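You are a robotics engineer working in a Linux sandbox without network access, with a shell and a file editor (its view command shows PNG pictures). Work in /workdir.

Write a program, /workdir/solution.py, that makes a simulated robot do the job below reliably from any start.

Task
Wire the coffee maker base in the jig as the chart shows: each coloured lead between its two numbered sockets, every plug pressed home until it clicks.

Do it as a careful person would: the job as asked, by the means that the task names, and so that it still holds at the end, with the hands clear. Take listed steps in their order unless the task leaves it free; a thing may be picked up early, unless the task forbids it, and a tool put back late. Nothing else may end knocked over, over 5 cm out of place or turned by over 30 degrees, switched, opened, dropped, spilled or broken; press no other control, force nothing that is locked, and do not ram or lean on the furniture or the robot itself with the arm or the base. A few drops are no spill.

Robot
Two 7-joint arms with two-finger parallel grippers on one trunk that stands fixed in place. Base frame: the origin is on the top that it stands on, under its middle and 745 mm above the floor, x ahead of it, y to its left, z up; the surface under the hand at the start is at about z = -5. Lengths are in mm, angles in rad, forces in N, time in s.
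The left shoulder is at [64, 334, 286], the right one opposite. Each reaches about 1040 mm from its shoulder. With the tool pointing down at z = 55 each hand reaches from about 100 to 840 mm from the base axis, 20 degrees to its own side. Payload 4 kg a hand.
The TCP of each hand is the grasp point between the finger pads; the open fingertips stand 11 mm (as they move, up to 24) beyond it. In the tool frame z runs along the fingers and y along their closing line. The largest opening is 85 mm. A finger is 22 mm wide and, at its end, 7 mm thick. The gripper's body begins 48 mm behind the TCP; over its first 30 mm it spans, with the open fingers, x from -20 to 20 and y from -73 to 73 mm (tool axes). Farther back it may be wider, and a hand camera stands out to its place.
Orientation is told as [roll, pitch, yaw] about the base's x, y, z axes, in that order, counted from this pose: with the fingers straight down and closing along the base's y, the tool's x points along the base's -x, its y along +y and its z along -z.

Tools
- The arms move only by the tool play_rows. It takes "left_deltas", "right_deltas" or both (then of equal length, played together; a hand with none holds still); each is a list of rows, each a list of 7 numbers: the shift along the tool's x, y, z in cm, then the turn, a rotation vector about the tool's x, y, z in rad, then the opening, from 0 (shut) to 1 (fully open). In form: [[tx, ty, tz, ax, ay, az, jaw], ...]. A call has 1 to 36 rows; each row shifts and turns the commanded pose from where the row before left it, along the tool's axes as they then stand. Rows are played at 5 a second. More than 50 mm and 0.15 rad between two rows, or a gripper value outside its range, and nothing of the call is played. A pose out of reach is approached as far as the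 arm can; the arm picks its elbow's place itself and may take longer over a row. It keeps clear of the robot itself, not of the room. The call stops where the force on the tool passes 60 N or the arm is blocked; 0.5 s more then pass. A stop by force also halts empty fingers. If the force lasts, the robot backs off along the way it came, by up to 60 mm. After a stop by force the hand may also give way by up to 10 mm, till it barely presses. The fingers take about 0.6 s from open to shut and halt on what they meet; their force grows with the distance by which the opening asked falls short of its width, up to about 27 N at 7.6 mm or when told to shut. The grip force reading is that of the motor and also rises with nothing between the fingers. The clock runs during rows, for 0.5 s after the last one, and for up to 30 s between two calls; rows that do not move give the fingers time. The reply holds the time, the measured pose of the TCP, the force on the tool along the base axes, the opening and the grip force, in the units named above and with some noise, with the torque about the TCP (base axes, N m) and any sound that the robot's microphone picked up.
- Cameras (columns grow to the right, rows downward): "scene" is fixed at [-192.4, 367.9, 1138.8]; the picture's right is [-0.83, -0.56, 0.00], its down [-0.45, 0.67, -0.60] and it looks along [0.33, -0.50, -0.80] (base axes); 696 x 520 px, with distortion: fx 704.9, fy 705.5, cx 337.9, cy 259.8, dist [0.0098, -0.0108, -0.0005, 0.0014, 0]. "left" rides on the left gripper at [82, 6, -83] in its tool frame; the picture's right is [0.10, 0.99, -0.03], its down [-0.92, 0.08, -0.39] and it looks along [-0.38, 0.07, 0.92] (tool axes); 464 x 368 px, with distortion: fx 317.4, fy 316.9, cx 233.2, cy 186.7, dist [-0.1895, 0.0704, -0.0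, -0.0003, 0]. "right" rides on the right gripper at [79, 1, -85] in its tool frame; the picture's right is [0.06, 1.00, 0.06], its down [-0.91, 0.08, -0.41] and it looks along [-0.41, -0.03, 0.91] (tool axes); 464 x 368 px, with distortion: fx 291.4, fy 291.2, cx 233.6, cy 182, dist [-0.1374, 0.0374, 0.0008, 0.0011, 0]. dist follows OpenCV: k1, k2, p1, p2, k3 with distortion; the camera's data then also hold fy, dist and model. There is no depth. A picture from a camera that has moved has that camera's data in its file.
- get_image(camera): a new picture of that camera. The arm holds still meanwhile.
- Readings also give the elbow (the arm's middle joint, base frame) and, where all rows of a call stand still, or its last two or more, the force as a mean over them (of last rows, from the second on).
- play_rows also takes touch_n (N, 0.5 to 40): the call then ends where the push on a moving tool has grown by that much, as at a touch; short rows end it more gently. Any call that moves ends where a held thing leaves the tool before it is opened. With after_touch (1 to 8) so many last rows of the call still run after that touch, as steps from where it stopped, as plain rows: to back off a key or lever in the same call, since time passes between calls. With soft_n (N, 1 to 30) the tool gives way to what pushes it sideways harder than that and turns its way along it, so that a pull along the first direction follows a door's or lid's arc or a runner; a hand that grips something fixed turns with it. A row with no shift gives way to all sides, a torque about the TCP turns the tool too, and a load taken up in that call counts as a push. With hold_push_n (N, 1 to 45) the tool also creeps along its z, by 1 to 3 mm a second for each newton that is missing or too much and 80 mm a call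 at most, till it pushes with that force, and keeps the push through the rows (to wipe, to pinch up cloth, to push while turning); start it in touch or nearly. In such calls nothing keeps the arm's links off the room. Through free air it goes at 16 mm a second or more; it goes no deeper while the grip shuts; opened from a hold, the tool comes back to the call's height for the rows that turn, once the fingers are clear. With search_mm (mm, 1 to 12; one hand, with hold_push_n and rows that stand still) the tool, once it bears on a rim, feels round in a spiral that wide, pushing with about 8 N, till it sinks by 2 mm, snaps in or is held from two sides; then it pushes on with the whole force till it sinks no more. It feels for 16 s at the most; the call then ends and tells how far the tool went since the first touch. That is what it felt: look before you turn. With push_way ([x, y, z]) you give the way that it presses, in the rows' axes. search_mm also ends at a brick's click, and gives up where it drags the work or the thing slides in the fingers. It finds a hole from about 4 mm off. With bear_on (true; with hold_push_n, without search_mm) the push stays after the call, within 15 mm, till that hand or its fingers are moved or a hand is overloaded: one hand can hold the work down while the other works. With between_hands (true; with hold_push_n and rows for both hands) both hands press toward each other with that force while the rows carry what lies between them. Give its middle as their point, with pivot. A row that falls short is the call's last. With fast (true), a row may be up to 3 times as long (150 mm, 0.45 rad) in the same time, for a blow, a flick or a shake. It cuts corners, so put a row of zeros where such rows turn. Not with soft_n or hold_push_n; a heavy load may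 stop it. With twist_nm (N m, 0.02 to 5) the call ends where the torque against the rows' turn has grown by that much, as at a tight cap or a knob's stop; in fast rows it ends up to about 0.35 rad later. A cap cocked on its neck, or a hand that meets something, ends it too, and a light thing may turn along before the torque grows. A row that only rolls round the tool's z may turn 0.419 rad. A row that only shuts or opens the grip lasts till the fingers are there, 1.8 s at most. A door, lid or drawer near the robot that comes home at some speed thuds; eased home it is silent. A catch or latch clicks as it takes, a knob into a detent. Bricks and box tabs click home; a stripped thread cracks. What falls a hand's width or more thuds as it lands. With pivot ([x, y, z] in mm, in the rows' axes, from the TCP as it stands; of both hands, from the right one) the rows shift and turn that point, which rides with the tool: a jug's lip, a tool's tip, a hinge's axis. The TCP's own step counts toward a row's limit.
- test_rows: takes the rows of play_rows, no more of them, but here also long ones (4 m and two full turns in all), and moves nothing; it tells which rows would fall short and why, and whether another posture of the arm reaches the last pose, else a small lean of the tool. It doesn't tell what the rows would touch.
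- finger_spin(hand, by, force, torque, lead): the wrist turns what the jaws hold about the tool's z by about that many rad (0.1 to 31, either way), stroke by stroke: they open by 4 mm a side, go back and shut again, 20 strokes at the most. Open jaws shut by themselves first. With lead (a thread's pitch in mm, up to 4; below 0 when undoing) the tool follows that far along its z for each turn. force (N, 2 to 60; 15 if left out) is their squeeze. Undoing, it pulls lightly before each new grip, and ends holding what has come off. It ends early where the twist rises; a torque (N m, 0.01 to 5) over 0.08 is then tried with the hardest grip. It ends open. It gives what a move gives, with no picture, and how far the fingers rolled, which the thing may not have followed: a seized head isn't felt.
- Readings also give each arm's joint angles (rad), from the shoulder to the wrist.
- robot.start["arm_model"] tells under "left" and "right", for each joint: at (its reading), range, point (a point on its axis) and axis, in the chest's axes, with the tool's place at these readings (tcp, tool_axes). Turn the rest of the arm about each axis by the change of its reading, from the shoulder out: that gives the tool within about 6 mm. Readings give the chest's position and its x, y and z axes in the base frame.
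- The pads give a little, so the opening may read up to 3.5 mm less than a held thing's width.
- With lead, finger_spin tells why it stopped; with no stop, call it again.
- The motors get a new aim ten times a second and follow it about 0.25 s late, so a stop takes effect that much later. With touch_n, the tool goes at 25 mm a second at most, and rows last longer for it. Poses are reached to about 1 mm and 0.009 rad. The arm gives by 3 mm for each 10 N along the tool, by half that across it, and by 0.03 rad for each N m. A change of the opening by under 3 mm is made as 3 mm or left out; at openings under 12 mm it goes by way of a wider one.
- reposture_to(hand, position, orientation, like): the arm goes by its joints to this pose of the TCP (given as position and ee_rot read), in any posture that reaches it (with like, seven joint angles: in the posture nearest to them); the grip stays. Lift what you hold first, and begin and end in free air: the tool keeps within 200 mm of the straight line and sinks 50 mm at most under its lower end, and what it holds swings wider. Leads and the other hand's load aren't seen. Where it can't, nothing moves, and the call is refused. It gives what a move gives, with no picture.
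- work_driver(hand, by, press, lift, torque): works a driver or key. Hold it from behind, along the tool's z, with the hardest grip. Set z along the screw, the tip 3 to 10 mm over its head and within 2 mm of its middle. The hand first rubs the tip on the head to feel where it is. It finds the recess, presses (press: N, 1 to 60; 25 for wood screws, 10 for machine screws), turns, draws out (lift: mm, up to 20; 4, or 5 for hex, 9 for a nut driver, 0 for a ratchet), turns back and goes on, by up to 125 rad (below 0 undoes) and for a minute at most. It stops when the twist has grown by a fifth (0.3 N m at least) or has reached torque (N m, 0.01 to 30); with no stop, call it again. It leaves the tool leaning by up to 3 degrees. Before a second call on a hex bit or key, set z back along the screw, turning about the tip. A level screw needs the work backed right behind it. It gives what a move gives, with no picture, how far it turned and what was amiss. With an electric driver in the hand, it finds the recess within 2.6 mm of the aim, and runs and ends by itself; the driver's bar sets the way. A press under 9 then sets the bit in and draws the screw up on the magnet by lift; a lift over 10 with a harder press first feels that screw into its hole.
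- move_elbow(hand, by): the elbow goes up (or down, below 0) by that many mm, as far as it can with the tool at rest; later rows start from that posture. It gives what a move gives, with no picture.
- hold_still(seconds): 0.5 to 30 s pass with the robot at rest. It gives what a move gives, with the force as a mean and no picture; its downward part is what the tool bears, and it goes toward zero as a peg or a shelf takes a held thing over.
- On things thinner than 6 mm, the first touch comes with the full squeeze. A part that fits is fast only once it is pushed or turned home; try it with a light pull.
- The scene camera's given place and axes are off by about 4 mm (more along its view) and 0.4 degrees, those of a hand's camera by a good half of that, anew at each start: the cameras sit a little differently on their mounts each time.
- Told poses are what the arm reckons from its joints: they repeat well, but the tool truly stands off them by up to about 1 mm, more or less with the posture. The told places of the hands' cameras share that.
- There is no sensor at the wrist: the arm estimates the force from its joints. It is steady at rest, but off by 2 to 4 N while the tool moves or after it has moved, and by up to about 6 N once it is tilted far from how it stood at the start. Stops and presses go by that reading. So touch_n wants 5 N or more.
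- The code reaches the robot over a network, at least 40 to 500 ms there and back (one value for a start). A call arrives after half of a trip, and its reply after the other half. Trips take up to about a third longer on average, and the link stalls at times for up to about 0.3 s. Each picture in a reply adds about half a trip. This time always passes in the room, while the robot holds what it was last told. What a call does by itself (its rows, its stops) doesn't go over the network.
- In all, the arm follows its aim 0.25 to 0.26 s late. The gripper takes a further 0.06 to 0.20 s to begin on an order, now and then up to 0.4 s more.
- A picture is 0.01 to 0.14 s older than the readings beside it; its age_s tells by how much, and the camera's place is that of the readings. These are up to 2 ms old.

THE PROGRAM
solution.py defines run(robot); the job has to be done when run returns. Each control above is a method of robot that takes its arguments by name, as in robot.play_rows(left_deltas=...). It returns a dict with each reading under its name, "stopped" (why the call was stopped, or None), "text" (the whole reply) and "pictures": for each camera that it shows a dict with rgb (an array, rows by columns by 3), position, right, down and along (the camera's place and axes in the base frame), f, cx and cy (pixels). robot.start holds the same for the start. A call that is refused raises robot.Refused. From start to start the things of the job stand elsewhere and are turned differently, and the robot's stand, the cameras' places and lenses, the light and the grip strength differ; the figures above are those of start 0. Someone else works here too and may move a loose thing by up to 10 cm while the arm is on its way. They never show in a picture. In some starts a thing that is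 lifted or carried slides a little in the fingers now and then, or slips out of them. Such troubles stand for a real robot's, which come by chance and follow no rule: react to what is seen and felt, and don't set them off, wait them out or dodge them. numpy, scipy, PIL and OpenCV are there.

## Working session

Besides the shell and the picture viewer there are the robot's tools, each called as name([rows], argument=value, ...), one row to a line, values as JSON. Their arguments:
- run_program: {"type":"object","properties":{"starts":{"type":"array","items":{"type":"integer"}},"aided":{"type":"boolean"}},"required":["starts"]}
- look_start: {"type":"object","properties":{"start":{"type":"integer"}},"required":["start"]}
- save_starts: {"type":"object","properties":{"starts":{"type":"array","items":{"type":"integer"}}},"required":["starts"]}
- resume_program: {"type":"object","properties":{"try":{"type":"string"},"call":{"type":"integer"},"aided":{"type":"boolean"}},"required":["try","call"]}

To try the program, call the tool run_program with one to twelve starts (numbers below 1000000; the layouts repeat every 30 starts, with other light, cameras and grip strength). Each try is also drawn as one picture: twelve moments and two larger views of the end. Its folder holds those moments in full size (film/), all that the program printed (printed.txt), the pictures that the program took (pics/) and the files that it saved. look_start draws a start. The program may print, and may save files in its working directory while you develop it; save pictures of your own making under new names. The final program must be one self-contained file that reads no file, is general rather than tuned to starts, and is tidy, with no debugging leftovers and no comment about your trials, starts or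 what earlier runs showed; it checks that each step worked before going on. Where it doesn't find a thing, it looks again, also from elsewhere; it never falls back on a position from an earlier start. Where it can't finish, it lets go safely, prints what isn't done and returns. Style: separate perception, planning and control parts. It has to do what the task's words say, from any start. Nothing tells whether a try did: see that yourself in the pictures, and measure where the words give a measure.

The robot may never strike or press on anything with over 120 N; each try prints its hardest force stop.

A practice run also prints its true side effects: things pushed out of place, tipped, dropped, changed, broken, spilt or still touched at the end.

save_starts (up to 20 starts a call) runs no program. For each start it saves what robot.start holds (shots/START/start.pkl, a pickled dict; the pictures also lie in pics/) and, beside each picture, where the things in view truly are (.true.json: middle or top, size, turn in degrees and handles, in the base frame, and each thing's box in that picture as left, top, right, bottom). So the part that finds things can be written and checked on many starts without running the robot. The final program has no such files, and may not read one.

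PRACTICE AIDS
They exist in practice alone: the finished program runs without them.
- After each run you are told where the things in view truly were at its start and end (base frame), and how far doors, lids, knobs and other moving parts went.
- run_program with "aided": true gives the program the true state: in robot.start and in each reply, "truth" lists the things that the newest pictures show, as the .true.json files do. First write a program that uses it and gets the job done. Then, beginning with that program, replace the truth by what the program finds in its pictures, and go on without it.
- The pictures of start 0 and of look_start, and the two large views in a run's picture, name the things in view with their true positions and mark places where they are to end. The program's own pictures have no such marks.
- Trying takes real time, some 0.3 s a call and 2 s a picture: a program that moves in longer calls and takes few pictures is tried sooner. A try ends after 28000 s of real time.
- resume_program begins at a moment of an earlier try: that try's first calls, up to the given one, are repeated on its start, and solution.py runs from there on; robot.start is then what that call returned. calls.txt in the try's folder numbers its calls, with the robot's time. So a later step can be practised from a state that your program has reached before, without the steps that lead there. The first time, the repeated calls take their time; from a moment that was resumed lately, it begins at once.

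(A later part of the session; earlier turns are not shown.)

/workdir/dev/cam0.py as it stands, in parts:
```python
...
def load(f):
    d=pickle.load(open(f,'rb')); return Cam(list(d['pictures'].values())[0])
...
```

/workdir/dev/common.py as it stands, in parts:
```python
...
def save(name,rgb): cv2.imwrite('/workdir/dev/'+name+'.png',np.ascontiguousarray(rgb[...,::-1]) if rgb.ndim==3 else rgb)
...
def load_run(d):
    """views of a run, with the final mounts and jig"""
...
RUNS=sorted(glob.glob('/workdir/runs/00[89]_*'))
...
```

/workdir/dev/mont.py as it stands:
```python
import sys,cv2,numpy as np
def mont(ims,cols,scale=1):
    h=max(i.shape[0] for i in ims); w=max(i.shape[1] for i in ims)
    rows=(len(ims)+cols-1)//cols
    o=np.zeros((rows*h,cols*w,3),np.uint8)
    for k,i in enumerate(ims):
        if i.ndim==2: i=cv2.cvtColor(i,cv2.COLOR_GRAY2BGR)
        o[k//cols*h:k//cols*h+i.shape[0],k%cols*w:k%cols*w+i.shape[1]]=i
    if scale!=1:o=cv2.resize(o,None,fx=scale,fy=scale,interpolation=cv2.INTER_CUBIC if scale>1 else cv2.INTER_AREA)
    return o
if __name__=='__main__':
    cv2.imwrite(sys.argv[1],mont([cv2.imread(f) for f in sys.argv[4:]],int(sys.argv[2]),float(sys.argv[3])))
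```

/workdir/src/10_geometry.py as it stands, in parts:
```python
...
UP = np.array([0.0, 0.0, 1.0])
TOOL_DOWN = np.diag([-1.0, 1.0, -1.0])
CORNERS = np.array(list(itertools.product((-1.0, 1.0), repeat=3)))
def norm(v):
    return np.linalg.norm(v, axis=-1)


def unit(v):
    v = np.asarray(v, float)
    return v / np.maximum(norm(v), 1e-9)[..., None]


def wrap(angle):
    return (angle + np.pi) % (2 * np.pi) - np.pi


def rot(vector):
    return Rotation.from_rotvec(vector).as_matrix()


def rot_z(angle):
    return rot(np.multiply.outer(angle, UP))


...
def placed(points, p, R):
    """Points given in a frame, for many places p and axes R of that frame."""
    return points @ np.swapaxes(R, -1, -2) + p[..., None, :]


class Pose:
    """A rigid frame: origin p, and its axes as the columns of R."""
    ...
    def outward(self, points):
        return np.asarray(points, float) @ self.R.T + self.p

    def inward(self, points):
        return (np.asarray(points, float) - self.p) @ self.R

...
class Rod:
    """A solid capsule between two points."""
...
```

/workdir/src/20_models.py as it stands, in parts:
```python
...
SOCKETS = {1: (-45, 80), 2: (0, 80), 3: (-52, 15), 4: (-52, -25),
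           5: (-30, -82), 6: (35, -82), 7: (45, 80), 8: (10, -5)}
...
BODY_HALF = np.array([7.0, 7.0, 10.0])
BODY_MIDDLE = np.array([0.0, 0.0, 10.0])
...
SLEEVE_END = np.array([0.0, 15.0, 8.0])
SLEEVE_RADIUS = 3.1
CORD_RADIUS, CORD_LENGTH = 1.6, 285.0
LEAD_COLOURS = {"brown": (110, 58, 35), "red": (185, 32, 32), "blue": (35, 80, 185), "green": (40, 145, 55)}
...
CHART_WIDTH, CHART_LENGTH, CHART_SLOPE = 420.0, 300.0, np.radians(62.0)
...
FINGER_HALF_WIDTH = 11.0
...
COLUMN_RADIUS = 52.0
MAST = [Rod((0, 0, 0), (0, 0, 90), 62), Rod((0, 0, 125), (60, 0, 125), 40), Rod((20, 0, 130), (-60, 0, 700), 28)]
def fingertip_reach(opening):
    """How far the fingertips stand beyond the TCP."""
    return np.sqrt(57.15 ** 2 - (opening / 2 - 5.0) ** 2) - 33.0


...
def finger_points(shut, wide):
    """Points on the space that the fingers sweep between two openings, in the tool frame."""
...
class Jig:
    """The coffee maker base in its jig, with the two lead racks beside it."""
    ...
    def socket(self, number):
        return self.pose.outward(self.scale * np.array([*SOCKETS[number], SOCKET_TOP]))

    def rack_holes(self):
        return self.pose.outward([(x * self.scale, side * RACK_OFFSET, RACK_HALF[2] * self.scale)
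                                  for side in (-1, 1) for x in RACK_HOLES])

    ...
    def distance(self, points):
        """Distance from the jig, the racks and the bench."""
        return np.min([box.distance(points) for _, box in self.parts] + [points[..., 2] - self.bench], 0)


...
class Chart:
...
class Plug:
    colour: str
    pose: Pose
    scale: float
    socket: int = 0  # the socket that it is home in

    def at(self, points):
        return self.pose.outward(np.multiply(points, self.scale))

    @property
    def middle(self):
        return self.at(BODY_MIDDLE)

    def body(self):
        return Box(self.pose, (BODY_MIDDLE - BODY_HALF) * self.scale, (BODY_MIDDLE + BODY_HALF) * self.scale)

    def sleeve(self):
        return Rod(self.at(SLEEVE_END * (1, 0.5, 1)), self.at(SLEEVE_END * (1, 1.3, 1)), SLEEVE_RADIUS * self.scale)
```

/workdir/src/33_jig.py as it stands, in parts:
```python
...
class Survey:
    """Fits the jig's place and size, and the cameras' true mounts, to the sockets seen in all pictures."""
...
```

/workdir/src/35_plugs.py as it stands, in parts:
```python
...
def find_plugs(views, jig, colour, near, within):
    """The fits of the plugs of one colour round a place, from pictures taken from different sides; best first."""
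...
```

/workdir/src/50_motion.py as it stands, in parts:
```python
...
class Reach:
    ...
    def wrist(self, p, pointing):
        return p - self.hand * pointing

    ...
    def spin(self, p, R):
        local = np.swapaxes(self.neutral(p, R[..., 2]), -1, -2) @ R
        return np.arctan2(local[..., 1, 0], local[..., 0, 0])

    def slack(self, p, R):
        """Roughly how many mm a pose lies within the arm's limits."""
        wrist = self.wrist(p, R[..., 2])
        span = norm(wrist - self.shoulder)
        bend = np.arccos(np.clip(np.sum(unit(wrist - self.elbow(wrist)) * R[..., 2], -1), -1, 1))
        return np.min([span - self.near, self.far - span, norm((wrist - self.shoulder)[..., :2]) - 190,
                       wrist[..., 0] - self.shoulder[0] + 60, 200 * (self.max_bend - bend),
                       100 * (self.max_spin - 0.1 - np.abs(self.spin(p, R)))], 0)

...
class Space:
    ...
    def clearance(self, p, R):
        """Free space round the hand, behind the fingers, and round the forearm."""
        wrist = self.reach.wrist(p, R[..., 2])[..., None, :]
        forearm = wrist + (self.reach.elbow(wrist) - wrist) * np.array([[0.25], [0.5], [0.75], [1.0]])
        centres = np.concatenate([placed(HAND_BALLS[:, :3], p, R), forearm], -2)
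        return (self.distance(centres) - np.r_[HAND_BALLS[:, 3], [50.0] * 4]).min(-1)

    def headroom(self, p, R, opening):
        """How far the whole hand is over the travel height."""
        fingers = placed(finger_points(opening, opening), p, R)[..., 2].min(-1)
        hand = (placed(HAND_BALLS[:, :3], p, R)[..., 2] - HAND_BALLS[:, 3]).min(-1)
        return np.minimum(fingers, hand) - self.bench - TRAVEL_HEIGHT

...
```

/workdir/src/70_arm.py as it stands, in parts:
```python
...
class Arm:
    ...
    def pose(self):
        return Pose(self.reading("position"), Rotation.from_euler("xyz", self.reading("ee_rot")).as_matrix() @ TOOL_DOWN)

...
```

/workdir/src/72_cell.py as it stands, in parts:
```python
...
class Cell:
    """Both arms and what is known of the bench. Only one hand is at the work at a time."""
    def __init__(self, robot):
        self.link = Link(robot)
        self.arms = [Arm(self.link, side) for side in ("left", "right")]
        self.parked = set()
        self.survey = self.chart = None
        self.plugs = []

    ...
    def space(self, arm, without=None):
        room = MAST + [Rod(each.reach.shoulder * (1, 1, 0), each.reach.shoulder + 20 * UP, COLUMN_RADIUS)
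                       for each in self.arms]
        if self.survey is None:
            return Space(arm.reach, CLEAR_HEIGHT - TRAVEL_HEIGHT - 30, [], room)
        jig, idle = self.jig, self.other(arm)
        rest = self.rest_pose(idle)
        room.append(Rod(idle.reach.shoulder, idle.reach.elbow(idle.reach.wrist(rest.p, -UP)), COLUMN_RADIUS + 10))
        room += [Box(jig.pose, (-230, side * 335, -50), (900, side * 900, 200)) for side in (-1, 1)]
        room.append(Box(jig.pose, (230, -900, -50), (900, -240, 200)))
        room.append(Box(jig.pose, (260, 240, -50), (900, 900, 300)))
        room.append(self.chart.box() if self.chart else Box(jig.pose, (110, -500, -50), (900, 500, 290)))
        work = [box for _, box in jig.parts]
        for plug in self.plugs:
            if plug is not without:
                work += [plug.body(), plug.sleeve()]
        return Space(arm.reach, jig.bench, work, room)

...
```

View /workdir/dev/m1.png

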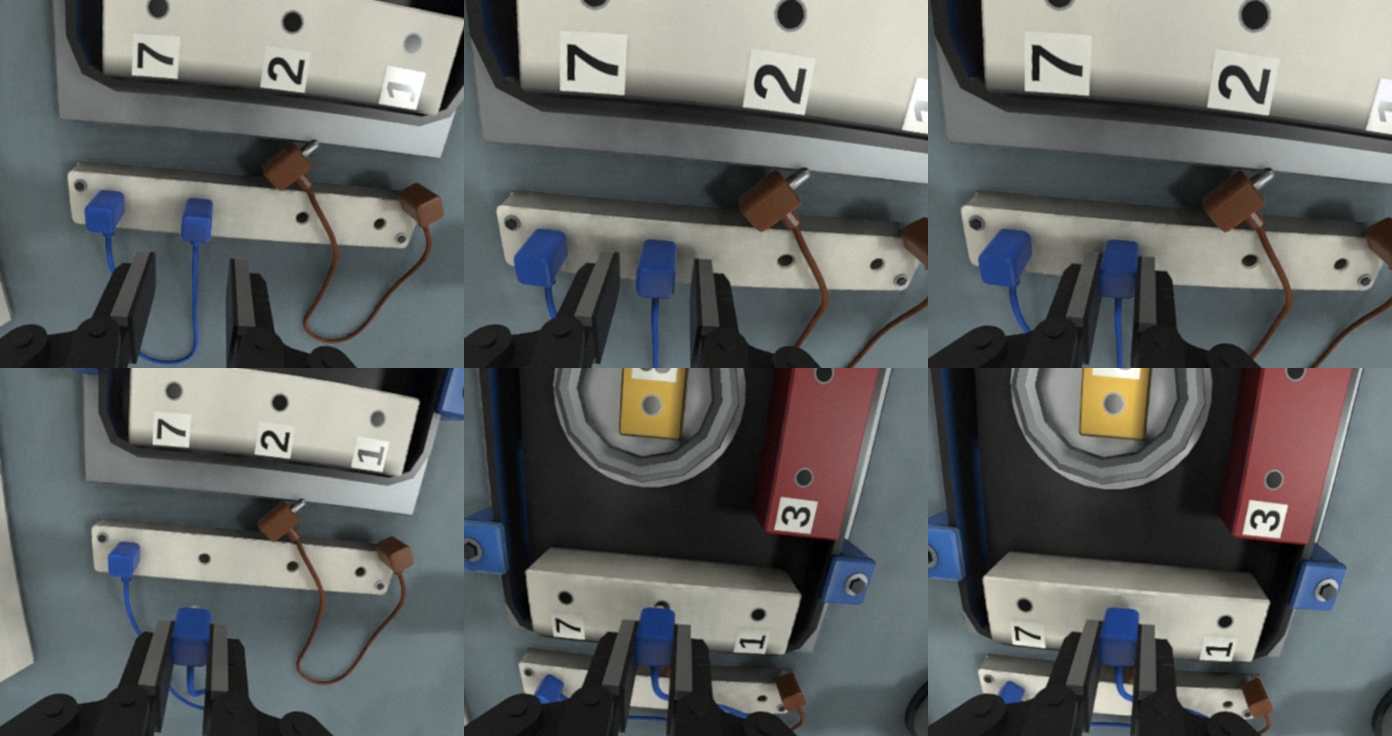

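```bash
cd /workdir && sed -i 's/1.6, 285.0/1.6, 280.0/' src/20_models.py && cat > src/52_cords.py <<'E'
@dataclass
class CordShapes:
    points: np.ndarray  # along each cord, seen from above
    turning: np.ndarray  # how far its heading turns from the first plug to the second
    strain: np.ndarray  # its bending energy; 1 for a half circle


def cord_shapes(first, first_heading, second, second_heading):
    """The least bent level shapes of a cord between two upright plugs, for many headings of their sleeves."""
    start, end = (h[..., None] for h in np.broadcast_arrays(first_heading, second_heading))
    origin = complex(*first[:2]) + SLEEVE_END[1] * np.exp(1j * start)
    chord = (complex(*second[:2]) + SLEEVE_END[1] * np.exp(1j * end) - origin) / CORD_LENGTH
    t, orders = (np.arange(40) + 0.5) / 40, np.arange(1, 6)
    waves = np.sin(np.pi * orders[:, None] * t)
    turning = (end + np.pi - start) % (2 * np.pi) - np.repeat([0, 2 * np.pi], 4)
    bends = np.zeros(turning.shape + orders.shape)
    bends[..., :2] = np.tile(CORNERS[:4, 1:], (2, 1))
    for _ in range(30):
        way = np.exp(1j * (start[..., None] + turning[..., None] * t + bends @ waves))
        miss, slope = chord - way.mean(-1), 1j * way @ waves.T / len(t)
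        slope = np.stack([slope.real, slope.imag], -2)
        eased = np.swapaxes(slope / orders ** 2, -1, -2)
        wanted = slope @ bends[..., None] + np.stack([miss.real, miss.imag], -1)[..., None]
        step = (eased @ np.linalg.solve(slope @ eased + 1e-5 * np.eye(2), wanted))[..., 0] - bends
        bends += 0.5 * step / np.maximum(1, norm(step))[..., None]
    strain = (turning / np.pi) ** 2 + np.sum((orders * bends) ** 2, -1) / 2 + 60 * np.abs(miss)
    best = strain.argmin(-1)[..., None]
    line = origin + np.cumsum(np.take_along_axis(way, best[..., None], -2)[..., 0, :], -1) * CORD_LENGTH / len(t)
    return CordShapes(np.stack([line.real, line.imag], -1), np.take_along_axis(turning, best, -1)[..., 0], strain.min(-1))


def cord_cost(shapes, keep_off):
    """How unwelcome cord shapes are: strained, or near places given as (point, radius, margin, weight)."""
    cost = 0.6 * shapes.strain
    for point, radius, margin, weight in keep_off:
        gap = norm(shapes.points - point[:2]).min(-1) - radius
        cost = cost + weight * (np.exp(-(np.maximum(gap, 0) / margin) ** 2) - np.minimum(gap, 0) / 40)
    return cost


E
cat > src/54_grasps.py <<'E'
HEADINGS = np.radians(np.arange(-180, 180, 15))
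ENTRY = 26.0  # the last straight stretch of the hand's way to a grasp


@functools.lru_cache
def plug_grasps(scale):
    """All ways to hold a plug with its pin free: the tool's places and axes in the plug's frame, and their costs."""
    width = 2 * BODY_HALF[0] * scale
    tip, sleeve = fingertip_reach(width), Rod(SLEEVE_END * scale * UP, SLEEVE_END * scale * (1, 2, 1), SLEEVE_RADIUS)
    across, up = np.meshgrid(np.linspace(-5, 5, 11), np.linspace(1.5, 18.5, 18))
    fingers = finger_points(width, width)
    grasps = []
    for quarter, tilt in itertools.product(range(4), np.radians(np.arange(-70, 71, 10))):
        upright = rot_z(quarter * np.pi / 2) @ TOOL_DOWN
        face = scale * (across.reshape(-1, 1) * upright[:, 0] + up.reshape(-1, 1) * UP)
        R = upright @ rot((0, tilt, 0))
        for side, depth in itertools.product((0, -3.5, 3.5, -7, 7, -10, 10), (-2.5, -1.2, 0, 2.5, 5.5)):
            tool = Pose(BODY_MIDDLE * scale + R @ (side, 0, depth * scale - tip), R)
            local, points = tool.inward(face), tool.outward(fingers)
            held = np.mean((np.abs(local[:, 0]) < FINGER_HALF_WIDTH) & (local[:, 2] < tip))
            if held > 0.25 and points[:, 2].min() > 2.5 and sleeve.distance(points).min() > 1.0:
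                grasps.append((tool.p, R, 3 * (1 - held) ** 2 + 0.8 * abs(tilt) + 0.03 * abs(side)))
    return tuple(map(np.array, zip(*grasps)))


def pose_cost(space, p, R, shut, wide):
    """The cost of working with the tool at many poses, between two openings; infinite where it can't be done."""
    cost = np.full(len(p), np.inf)
    slack = space.reach.slack(p, R)
    lift = np.maximum(0, 10 - space.headroom(p, R, wide))[:, None] * UP
    slack = np.minimum(slack, space.reach.slack(p + lift, R) + 5)
    chosen = np.flatnonzero((slack > 0) & (R[:, 2, 2] < -0.3))
    hand = np.minimum(*(space.clearance(p[chosen] + by, R[chosen]) for by in (0, lift[chosen])))
    chosen, hand = chosen[hand > 2], hand[hand > 2]
    fingers = space.distance(placed(finger_points(shut, wide), p[chosen], R[chosen])).min(-1)
    cost[chosen] = (np.where(fingers > 0.8, 2.5 * np.exp(-np.abs(fingers) / 1.2), np.inf) + 1.5 * np.exp(-hand / 8)
                    + 2 * np.exp(-slack[chosen] / 20) + 1.5 * (1 + R[chosen, 2, 2]))
    return cost


def entry_way(R):
    """The direction from which the open fingers come onto a thing: upward, but along the pads."""
    return unit(UP - R[..., 1] * R[..., 2:, 1])


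def pick_costs(space, plug):
    """For each way to hold a plug: the cost of picking it up so, and the opening to come with."""
    p, R, cost = plug_grasps(plug.scale)
    p, R = plug.pose.outward(p), plug.pose.R @ R
    openings = plug.width + np.array([14.0, 9.0, 5.0])
    costs = np.array([pose_cost(space, p, R, plug.width, opening) + extra
                      for opening, extra in zip(openings, (0, 0.2, 0.7))])
    for row, opening in zip(costs, openings):
        for back in (0.3 * ENTRY, ENTRY):
            fingers = placed(finger_points(opening, opening), p + back * entry_way(R), R)
            row[space.distance(fingers).min(-1) < 0.8] = np.inf
    return cost + costs.min(0), openings[costs.argmin(0)]


@dataclass
class Move:
    """One arm takes a plug to a socket, or to a hole of a rack."""
    cost: float
    arm: object
    plug: Plug
    hold: Pose  # of the tool, in the plug's frame
    opening: float
    goal: Pose  # of the plug
    socket: int  # 0 for a rack's hole
    turn: float  # about the vertical on the way; None if either way round will do


def plug_moves(arm, space, plug, picks, hole, socket, heading_costs, turns):
    """The best few moves of one arm that bring a plug into a hole, given a cost and a turn for each heading."""
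    hold_p, hold_R, _ = plug_grasps(plug.scale)
    pick_cost, openings = picks
    usable = np.argsort(pick_cost)[:np.isfinite(pick_cost).sum()]
    kinds = np.unique(hold_R[usable].reshape(-1, 9).round(3), axis=0, return_inverse=True)[1].ravel()
    usable = usable[[np.sum(kinds[:i] == kind) < 3 for i, kind in enumerate(kinds)]]
    if not len(usable):
        return []
    way, grasp = (index.ravel() for index in np.meshgrid(np.arange(len(HEADINGS)), usable))
    goal_R = rot_z(HEADINGS[way] - np.pi / 2)
    p, R = hole + np.einsum("nij,nj->ni", goal_R, hold_p[grasp]), goal_R @ hold_R[grasp]
    cost = pick_cost[grasp] + heading_costs[way] + pose_cost(space, p, R, plug.width, plug.width + RELEASE)
    start_p, start_R = plug.pose.outward(hold_p[grasp]), plug.pose.R @ hold_R[grasp]
    wrong_way = np.abs(space.reach.turn(start_p, start_R, p, R) - turns[way]) > np.pi
    cost += 4 * wrong_way
    moves = []
    while len(moves) < 8 and np.isfinite(cost.min()):
        i = cost.argmin()
        moves.append(Move(cost[i], arm, plug, Pose(hold_p[grasp[i]], hold_R[grasp[i]]), openings[grasp[i]],
                          Pose(hole, goal_R[i]), socket, None if wrong_way[i] else turns[way[i]]))
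        cost[norm((R - R[i]).reshape(-1, 9)) < 0.3] = np.inf
    return moves


def lead_moves(cell, colour, plug):
    """The ways to bring a plug into one of its lead's sockets, so that the cord ends clear of later work; best first."""
    jig = cell.jig
    mate = next(other for other in cell.plugs if other.colour == colour and other is not plug)
    taken = {other.socket for other in cell.plugs}
    free = [number for number in cell.chart.wiring[colour] if number not in taken]
    keep_off = [(jig.socket(number), 0, 24, 6) for number in SOCKETS if number not in taken.union(free)]
    keep_off += [(other.middle, 8, 10, 1.5) if other.socket else (other.middle, 8, 22, 3)
                 for other in cell.plugs if other.colour != colour]
    keep_off += [(post.a, post.radius, 15, 3) for post in cell.posts]
    now = cord_shapes(plug.middle, plug.heading, mate.middle, mate.heading)
    targets = []
    for number in free:
        hole = jig.socket(number)
        if mate.socket:
            end = cord_shapes(hole, HEADINGS, mate.middle, mate.heading)
            turns = now.turning - end.turning
            costs = cord_cost(end, keep_off)
        else:
            last = jig.socket(next(other for other in free if other != number))
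            turns = wrap(HEADINGS - plug.heading)
            between = cord_shapes(hole, HEADINGS[:, None], mate.middle, mate.heading + np.array([-1.0, 0.0, 1.0]))
            end = cord_shapes(hole, HEADINGS[:, None], last, HEADINGS)
            mate_turns = end.turning - now.turning + turns[:, None]
            costs = ((cord_cost(end, keep_off) + 0.1 * mate_turns ** 2).min(1) + 0.3 * between.strain.min(1)
                     + (norm(hole - mate.middle) / 190) ** 4)
        targets.append((hole, number, costs + 0.1 * turns ** 2, turns))
    moves = []
    for arm in cell.arms:
        space = cell.space(arm, plug)
        picks = pick_costs(space, plug)
        for target in targets:
            moves += plug_moves(arm, space, plug, picks, *target)
    return sorted(moves, key=lambda move: move.cost)


E
python3 - <<'E'
s=open('/workdir/src/20_models.py').read()
s=s.replace('''    def body(self):''','''    @property
    def width(self):
        return 2 * BODY_HALF[0] * self.scale

    @property
    def heading(self):
        """Where its sleeve points."""
        return heading(self.pose.R[:, 1])

    @property
    def tilt(self):
        return np.arccos(np.clip(self.pose.R[2, 2], -1, 1))

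    def body(self):''')
open('/workdir/src/20_models.py','w').write(s)
s=open('/workdir/src/54_grasps.py').read()
s=s.replace('''to a grasp
''','''to a grasp
RELEASE = 8.0  # how much wider than a thing the fingers open to leave it
''',1)
open('/workdir/src/54_grasps.py','w').write(s)
s=open('/workdir/src/50_motion.py').read()
s=s.replace('''    def slack(self''','''    def turn(self, start_p, start_R, p, R):
        """How far the tool turns about the vertical between two poses, with the last joint within its range."""
        ends = [heading(self.wrist(p, R[..., 2]) - self.shoulder) - self.spin(p, R)
                for p, R in ((start_p, start_R), (p, R))]
        return ends[1] - ends[0]

    def slack(self''')
open('/workdir/src/50_motion.py','w').write(s)
s=open('/workdir/src/72_cell.py').read()
s=s.replace('''        room = MAST + [Rod(each.reach.shoulder * (1, 1, 0), each.reach.shoulder + 20 * UP, COLUMN_RADIUS)
                       for each in self.arms]
''','''        room = self.posts + MAST[1:]
''').replace('''        self.parked = set()
''','''        self.posts = [MAST[0]] + [Rod(arm.reach.shoulder * (1, 1, 0), arm.reach.shoulder + 20 * UP, COLUMN_RADIUS)
                                  for arm in self.arms]
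        self.parked = set()
''')
open('/workdir/src/72_cell.py','w').write(s)
E
cat >> dev/common.py <<'E'
class FakeRobot:
    def __init__(s,n): s.start=pickle.load(open(f'/workdir/shots/{n%30}/start.pkl','rb'))
def fake_cell(d):
    n=int(d.split('start')[1]); f=f'/tmp/cell{n}.pkl'
    import os
    cell=Cell(FakeRobot(n))
    if not os.path.exists(f):
        V,jig=load_run(d); v=[v for v in V if v.tag=='chart'][0]
        T=[t for t in v.truth if 'chart' in t['name']][0]
        F=Pose((*T['centre'][:2],T['foot_top_z'][0]),rot_z(np.radians(T['yaw']+90)))@Pose((-T['size'][1]/2,0,0),rot((0,-CHART_SLOPE,0)))
        chart=Chart(F,T['size'][0]/420,{'brown': [1, 3], 'red': [4, 5], 'blue': [2, 6], 'green': [7, 8]})
        P=[]
        for t in [t for v in V for t in v.truth if 'plug' in t['name']]:
            c=t['name'].split()[0]
            if any(norm(p.middle-t['centre'])<15 for p in P): continue
            g=[v for v in V if isinstance(v.tag,dict) and norm(np.subtract(v.tag['centre'],t['centre']))<5]
            if t['tilt']: P.append(find_plugs(g,jig,c,np.array(t['centre']),25)[0][0])
            else:
                R=rot_z(np.radians(t['yaw']+180)); P.append(Plug(c,Pose(t['centre']-R@(0,4,5)*jig.scale,R),jig.scale))
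        pickle.dump((jig.state,chart,P),open(f,'wb'))
    st,cell.chart,cell.plugs=pickle.load(open(f,'rb')); cell.survey=Survey(Jig(st))
    return cell
def show(m,jig):
    a=m.plug.pose@m.hold; b=m.goal@m.hold
    return f"{m.cost:.1f} {m.arm.side[0]} x{jig.pose.inward(m.plug.middle)[0]:.0f}>{m.socket} h{np.degrees(heading(m.goal.R[:,1])):.0f} {'y' if abs(m.hold.R[1,1])>.5 else 'x'} t{np.degrees(np.arccos(min(1,-a.R[2,2]))):.0f}/{np.degrees(np.arccos(min(1,-b.R[2,2]))):.0f} turn{m.turn and round(np.degrees(m.turn))}"
E
cat > dev/t11.py <<'E'
exec(open('/workdir/dev/common.py').read())
ims=[]
for d in RUNS[int(sys.argv[1])::2]:
    cell=fake_cell(d); jig=cell.jig; t=time.time(); print(d[-2:],end=' ')
    im=np.full((400,400,3),255,np.uint8); px=lambda p:(np.int32(200-(np.asarray(p)[...,1::-1]-jig.pose.p[1::-1])*.8))
    for n in SOCKETS: cv2.circle(im,px(jig.socket(n)).tolist(),6,(0,0,0))
    for r in cell.posts: cv2.circle(im,px(r.a).tolist(),int(r.radius*.8),(0,0,0))
    for c in cell.chart.wiring:
        for k in range(2):
            P=[p for p in cell.plugs if p.colour==c and not p.socket]
            P=[p for p in P if p.tilt>.2] or P
            M=sorted([m for p in P for m in lead_moves(cell,c,p)],key=lambda m:m.cost)
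            if not M:
                print('NONE',round(np.degrees(P[0].tilt)),end=' '); h=[h for h in jig.rack_holes() if all(norm(p.pose.p-h)>9 for p in cell.plugs if p is not P[0])]
                h=min(h,key=lambda h:norm(h-P[0].middle)); P[0].pose=Pose(h,jig.pose.R@rot_z(0 if c[0]=='b' else np.pi)); M=lead_moves(cell,c,P[0])
            m=M[0]; print(show(m,jig),end=' | '); m.plug.pose=m.goal; m.plug.socket=m.socket
        a,b=[p for p in cell.plugs if p.colour==c]
        cv2.polylines(im,[px(cord_shapes(a.middle,a.heading,b.middle,b.heading).points)],False,LEAD_COLOURS[c],2)
    print(round(time.time()-t)); ims.append(im)
save('m%d'%(1+int(sys.argv[1])),mont(ims,4,.8))
E
export OMP_NUM_THREADS=1 OPENBLAS_NUM_THREADS=1; python3 dev/t11.py 0 > /tmp/a 2>&1 & python3 dev/t11.py 1 > /tmp/b 2>&1; wait; cat /tmp/a /tmp/b
```

```text
t2 2.6 l x-27>1 h150 x t0/0 turn56 | 3.0 l x-75>3 h90 x t0/0 turn-4 | 4.4 l x-25>5 h-75 y t24/10 turn-82 | 2.3 l x-75>4 h-120 x t10/10 turn-34 | 2.8 l x75>2 h-135 x t0/0 turn131 | 10.0 r x29>6 h-30 x t0/0 turn236 | 3.0 r x28>8 h-45 x t0/0 turn41 | 1.4 r x75>7 h-30 x t0/0 turn56 | 43
30 NONE 90 2.5 l x-28>1 h90 x t0/0 turn2 | 1.7 l x-88>3 h150 x t4/0 turn28 | 3.0 l x-27>5 h-75 x t10/10 turn17 | 3.0 l x-75>4 h-135 x t10/10 turn-43 | 2.7 l x74>2 h-150 x t0/0 turn122 | 10.8 l x28>6 h135 x t0/0 turnNone | 3.6 l x28>8 h-45 x t20/20 turn47 | 1.6 r x75>7 h-30 x t0/0 turn62 | 41
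36 2.6 l x-28>1 h150 x t0/0 turn55 | 2.7 l x-73>3 h105 x t0/0 turn10 | NONE 83 3.1 l x-27>5 h-75 x t10/10 turn10 | 2.5 l x-74>4 h-120 x t10/10 turn-35 | 2.7 l x28>2 h75 x t0/0 turn-20 | 1.9 l x74>6 h75 x t0/0 turn-20 | 3.7 r x28>8 h-30 x t10/10 turn55 | 1.5 r x73>7 h-15 x t0/0 turn70 | 42
38 2.7 l x-26>1 h135 x t0/0 turn47 | 3.1 l x-70>3 h90 x t0/0 turn2 | NONE 88 3.8 l x-70>4 h-135 x t30/30 turn-43 | 2.7 l x-25>5 h-90 x t20/20 turn2 | 2.7 l x26>2 h75 x t0/0 turn-13 | 2.3 l x69>6 h60 x t10/10 turn-28 | 3.9 r x27>8 h-45 x t20/20 turn47 | 1.7 r x70>7 h-30 x t0/0 turn62 | 36
40 2.7 l x-26>1 h135 x t0/0 turn43 | 3.6 l x-68>3 h90 x t0/0 turn-2 | NONE 92 2.9 l x-25>5 h-75 x t10/10 turn13 | 2.0 l x-67>4 h-135 x t0/0 turn-47 | 2.7 l x25>2 h75 x t0/0 turn-17 | 1.8 r x67>6 h60 x t0/0 turn-32 | 3.0 r x26>8 h-45 x t0/0 turn43 | 1.5 r x68>7 h-15 x t0/0 turn73 | 43
42 NONE 89 2.8 l x-28>1 h90 x t0/0 turn-3 | 2.3 l x-73>3 h135 x t0/0 turn42 | 2.5 l x-28>5 h-75 x t0/0 turn12 | 2.7 l x-73>4 h-120 x t10/10 turn-33 | 2.8 l x28>2 h75 x t0/0 turn-18 | 1.8 l x74>6 h75 x t0/0 turn-18 | 3.0 l x27>8 h-45 x t0/0 turn42 | 1.7 l x73>7 h-30 x t0/0 turn57 | 43
48 2.6 l x-27>1 h135 x t0/0 turn48 | 2.9 l x-75>3 h90 x t0/0 turn3 | 3.6 l x-28>5 h-90 x t30/30 turn3 | 3.2 l x-76>4 h-135 x t30/30 turn-42 | 2.9 l x29>2 h60 x t0/0 turn-27 | 2.6 r x71>6 h60 x t8/10 turn18 | 3.8 r x29>8 h-45 x t20/20 turn48 | 1.6 r x76>7 h-30 x t0/0 turn63 | 37
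22 2.6 l x-27>1 h135 x t0/0 turn50 | 3.4 l x-72>3 h90 x t0/0 turn5 | 4.0 l x-27>5 h-105 x t30/30 turn-11 | 4.2 r x-73>4 h-105 y t30/30 turn-10 | 2.8 l x27>2 h60 x t0/0 turn-25 | 2.6 l x72>6 h60 x t20/20 turn-26 | 4.1 r x27>8 h-30 x t20/20 turn65 | 4.9 r x72>7 h-150 x t0/0 turn-56 | 34
35 2.7 l x-27>1 h135 x t0/0 turn44 | 3.4 l x-70>3 h90 x t0/0 turn-1 | 2.9 l x-26>5 h-75 x t10/10 turn14 | 2.3 l x-70>4 h-135 x t10/10 turn-45 | 2.7 l x26>2 h75 x t0/0 turn-16 | 1.8 l x69>6 h60 x t0/0 turn-31 | NONE 93 4.1 r x70>8 h-135 x t0/0 turn-46 | 4.1 l x26>7 h-60 x t10/10 turn30 | 40
37 2.8 l x-25>1 h150 x t0/0 turn53 | 2.8 l x-69>3 h105 x t0/0 turn8 | 3.1 l x-69>4 h-135 x t10/10 turn-52 | 2.2 l x-26>5 h-90 x t10/10 turn-7 | 2.9 l x26>2 h75 x t0/0 turn-22 | 1.9 r x69>6 h60 x t0/0 turn-37 | NONE 86 3.6 r x69>8 h-120 x t0/0 turn-37 | 3.4 r x26>7 h-60 x t0/0 turn23 | 42
39 2.7 l x-26>1 h135 x t0/0 turn49 | 3.0 l x-68>3 h90 x t0/0 turn4 | NONE 91 3.9 l x-69>4 h-135 x t10/10 turn-41 | 2.1 l x-25>5 h-90 x t10/10 turn-2 | 2.7 l x26>2 h75 x t0/0 turn-11 | 1.8 l x69>6 h45 x t0/0 turn-41 | 3.5 l x26>8 h-45 x t10/10 turn49 | 2.0 r x68>7 h-30 x t0/0 turn64 | 39
41 2.6 l x-29>1 h150 x t0/0 turn56 | 3.0 l x-76>3 h90 x t0/0 turn-4 | 2.9 l x-28>5 h-75 x t10/10 turn11 | 2.1 l x-75>4 h-135 x t10/10 turn-49 | 6.2 r x32>2 h75 y t5/30 turn-166 | 2.0 l x75>6 h75 x t0/0 turn-19 | 2.3 r x75>8 h-30 x t0/0 turn56 | 4.0 r x22>7 h-150 x t8/10 turn-110 | 39
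47 2.8 l x-27>1 h150 x t0/0 turn53 | 2.8 l x-71>3 h105 x t0/0 turn8 | 2.9 l x-27>5 h-75 x t10/10 turn8 | 2.1 l x-71>4 h-120 x t10/10 turn-37 | NONE 91 2.9 l x71>2 h-135 x t0/0 turn128 | 10.4 r x27>6 h-30 x t0/0 turn233 | 3.1 r x27>8 h-45 x t0/0 turn38 | 1.5 r x71>7 h-15 x t0/0 turn68 | 44
49 2.6 l x-28>1 h135 x t0/0 turn49 | 2.9 l x-74>3 h90 x t0/0 turn5 | NONE 91 2.9 l x-28>5 h-90 x t10/10 turn5 | 2.1 l x-73>4 h-135 x t10/10 turn-40 | 2.8 l x73>2 h-150 x t0/0 turn124 | 10.3 r x27>6 h-30 x t0/0 turn245 | 3.3 r x28>8 h-45 x t0/0 turn50 | 1.4 r x74>7 h-30 x t0/0 turn64 | 47
```

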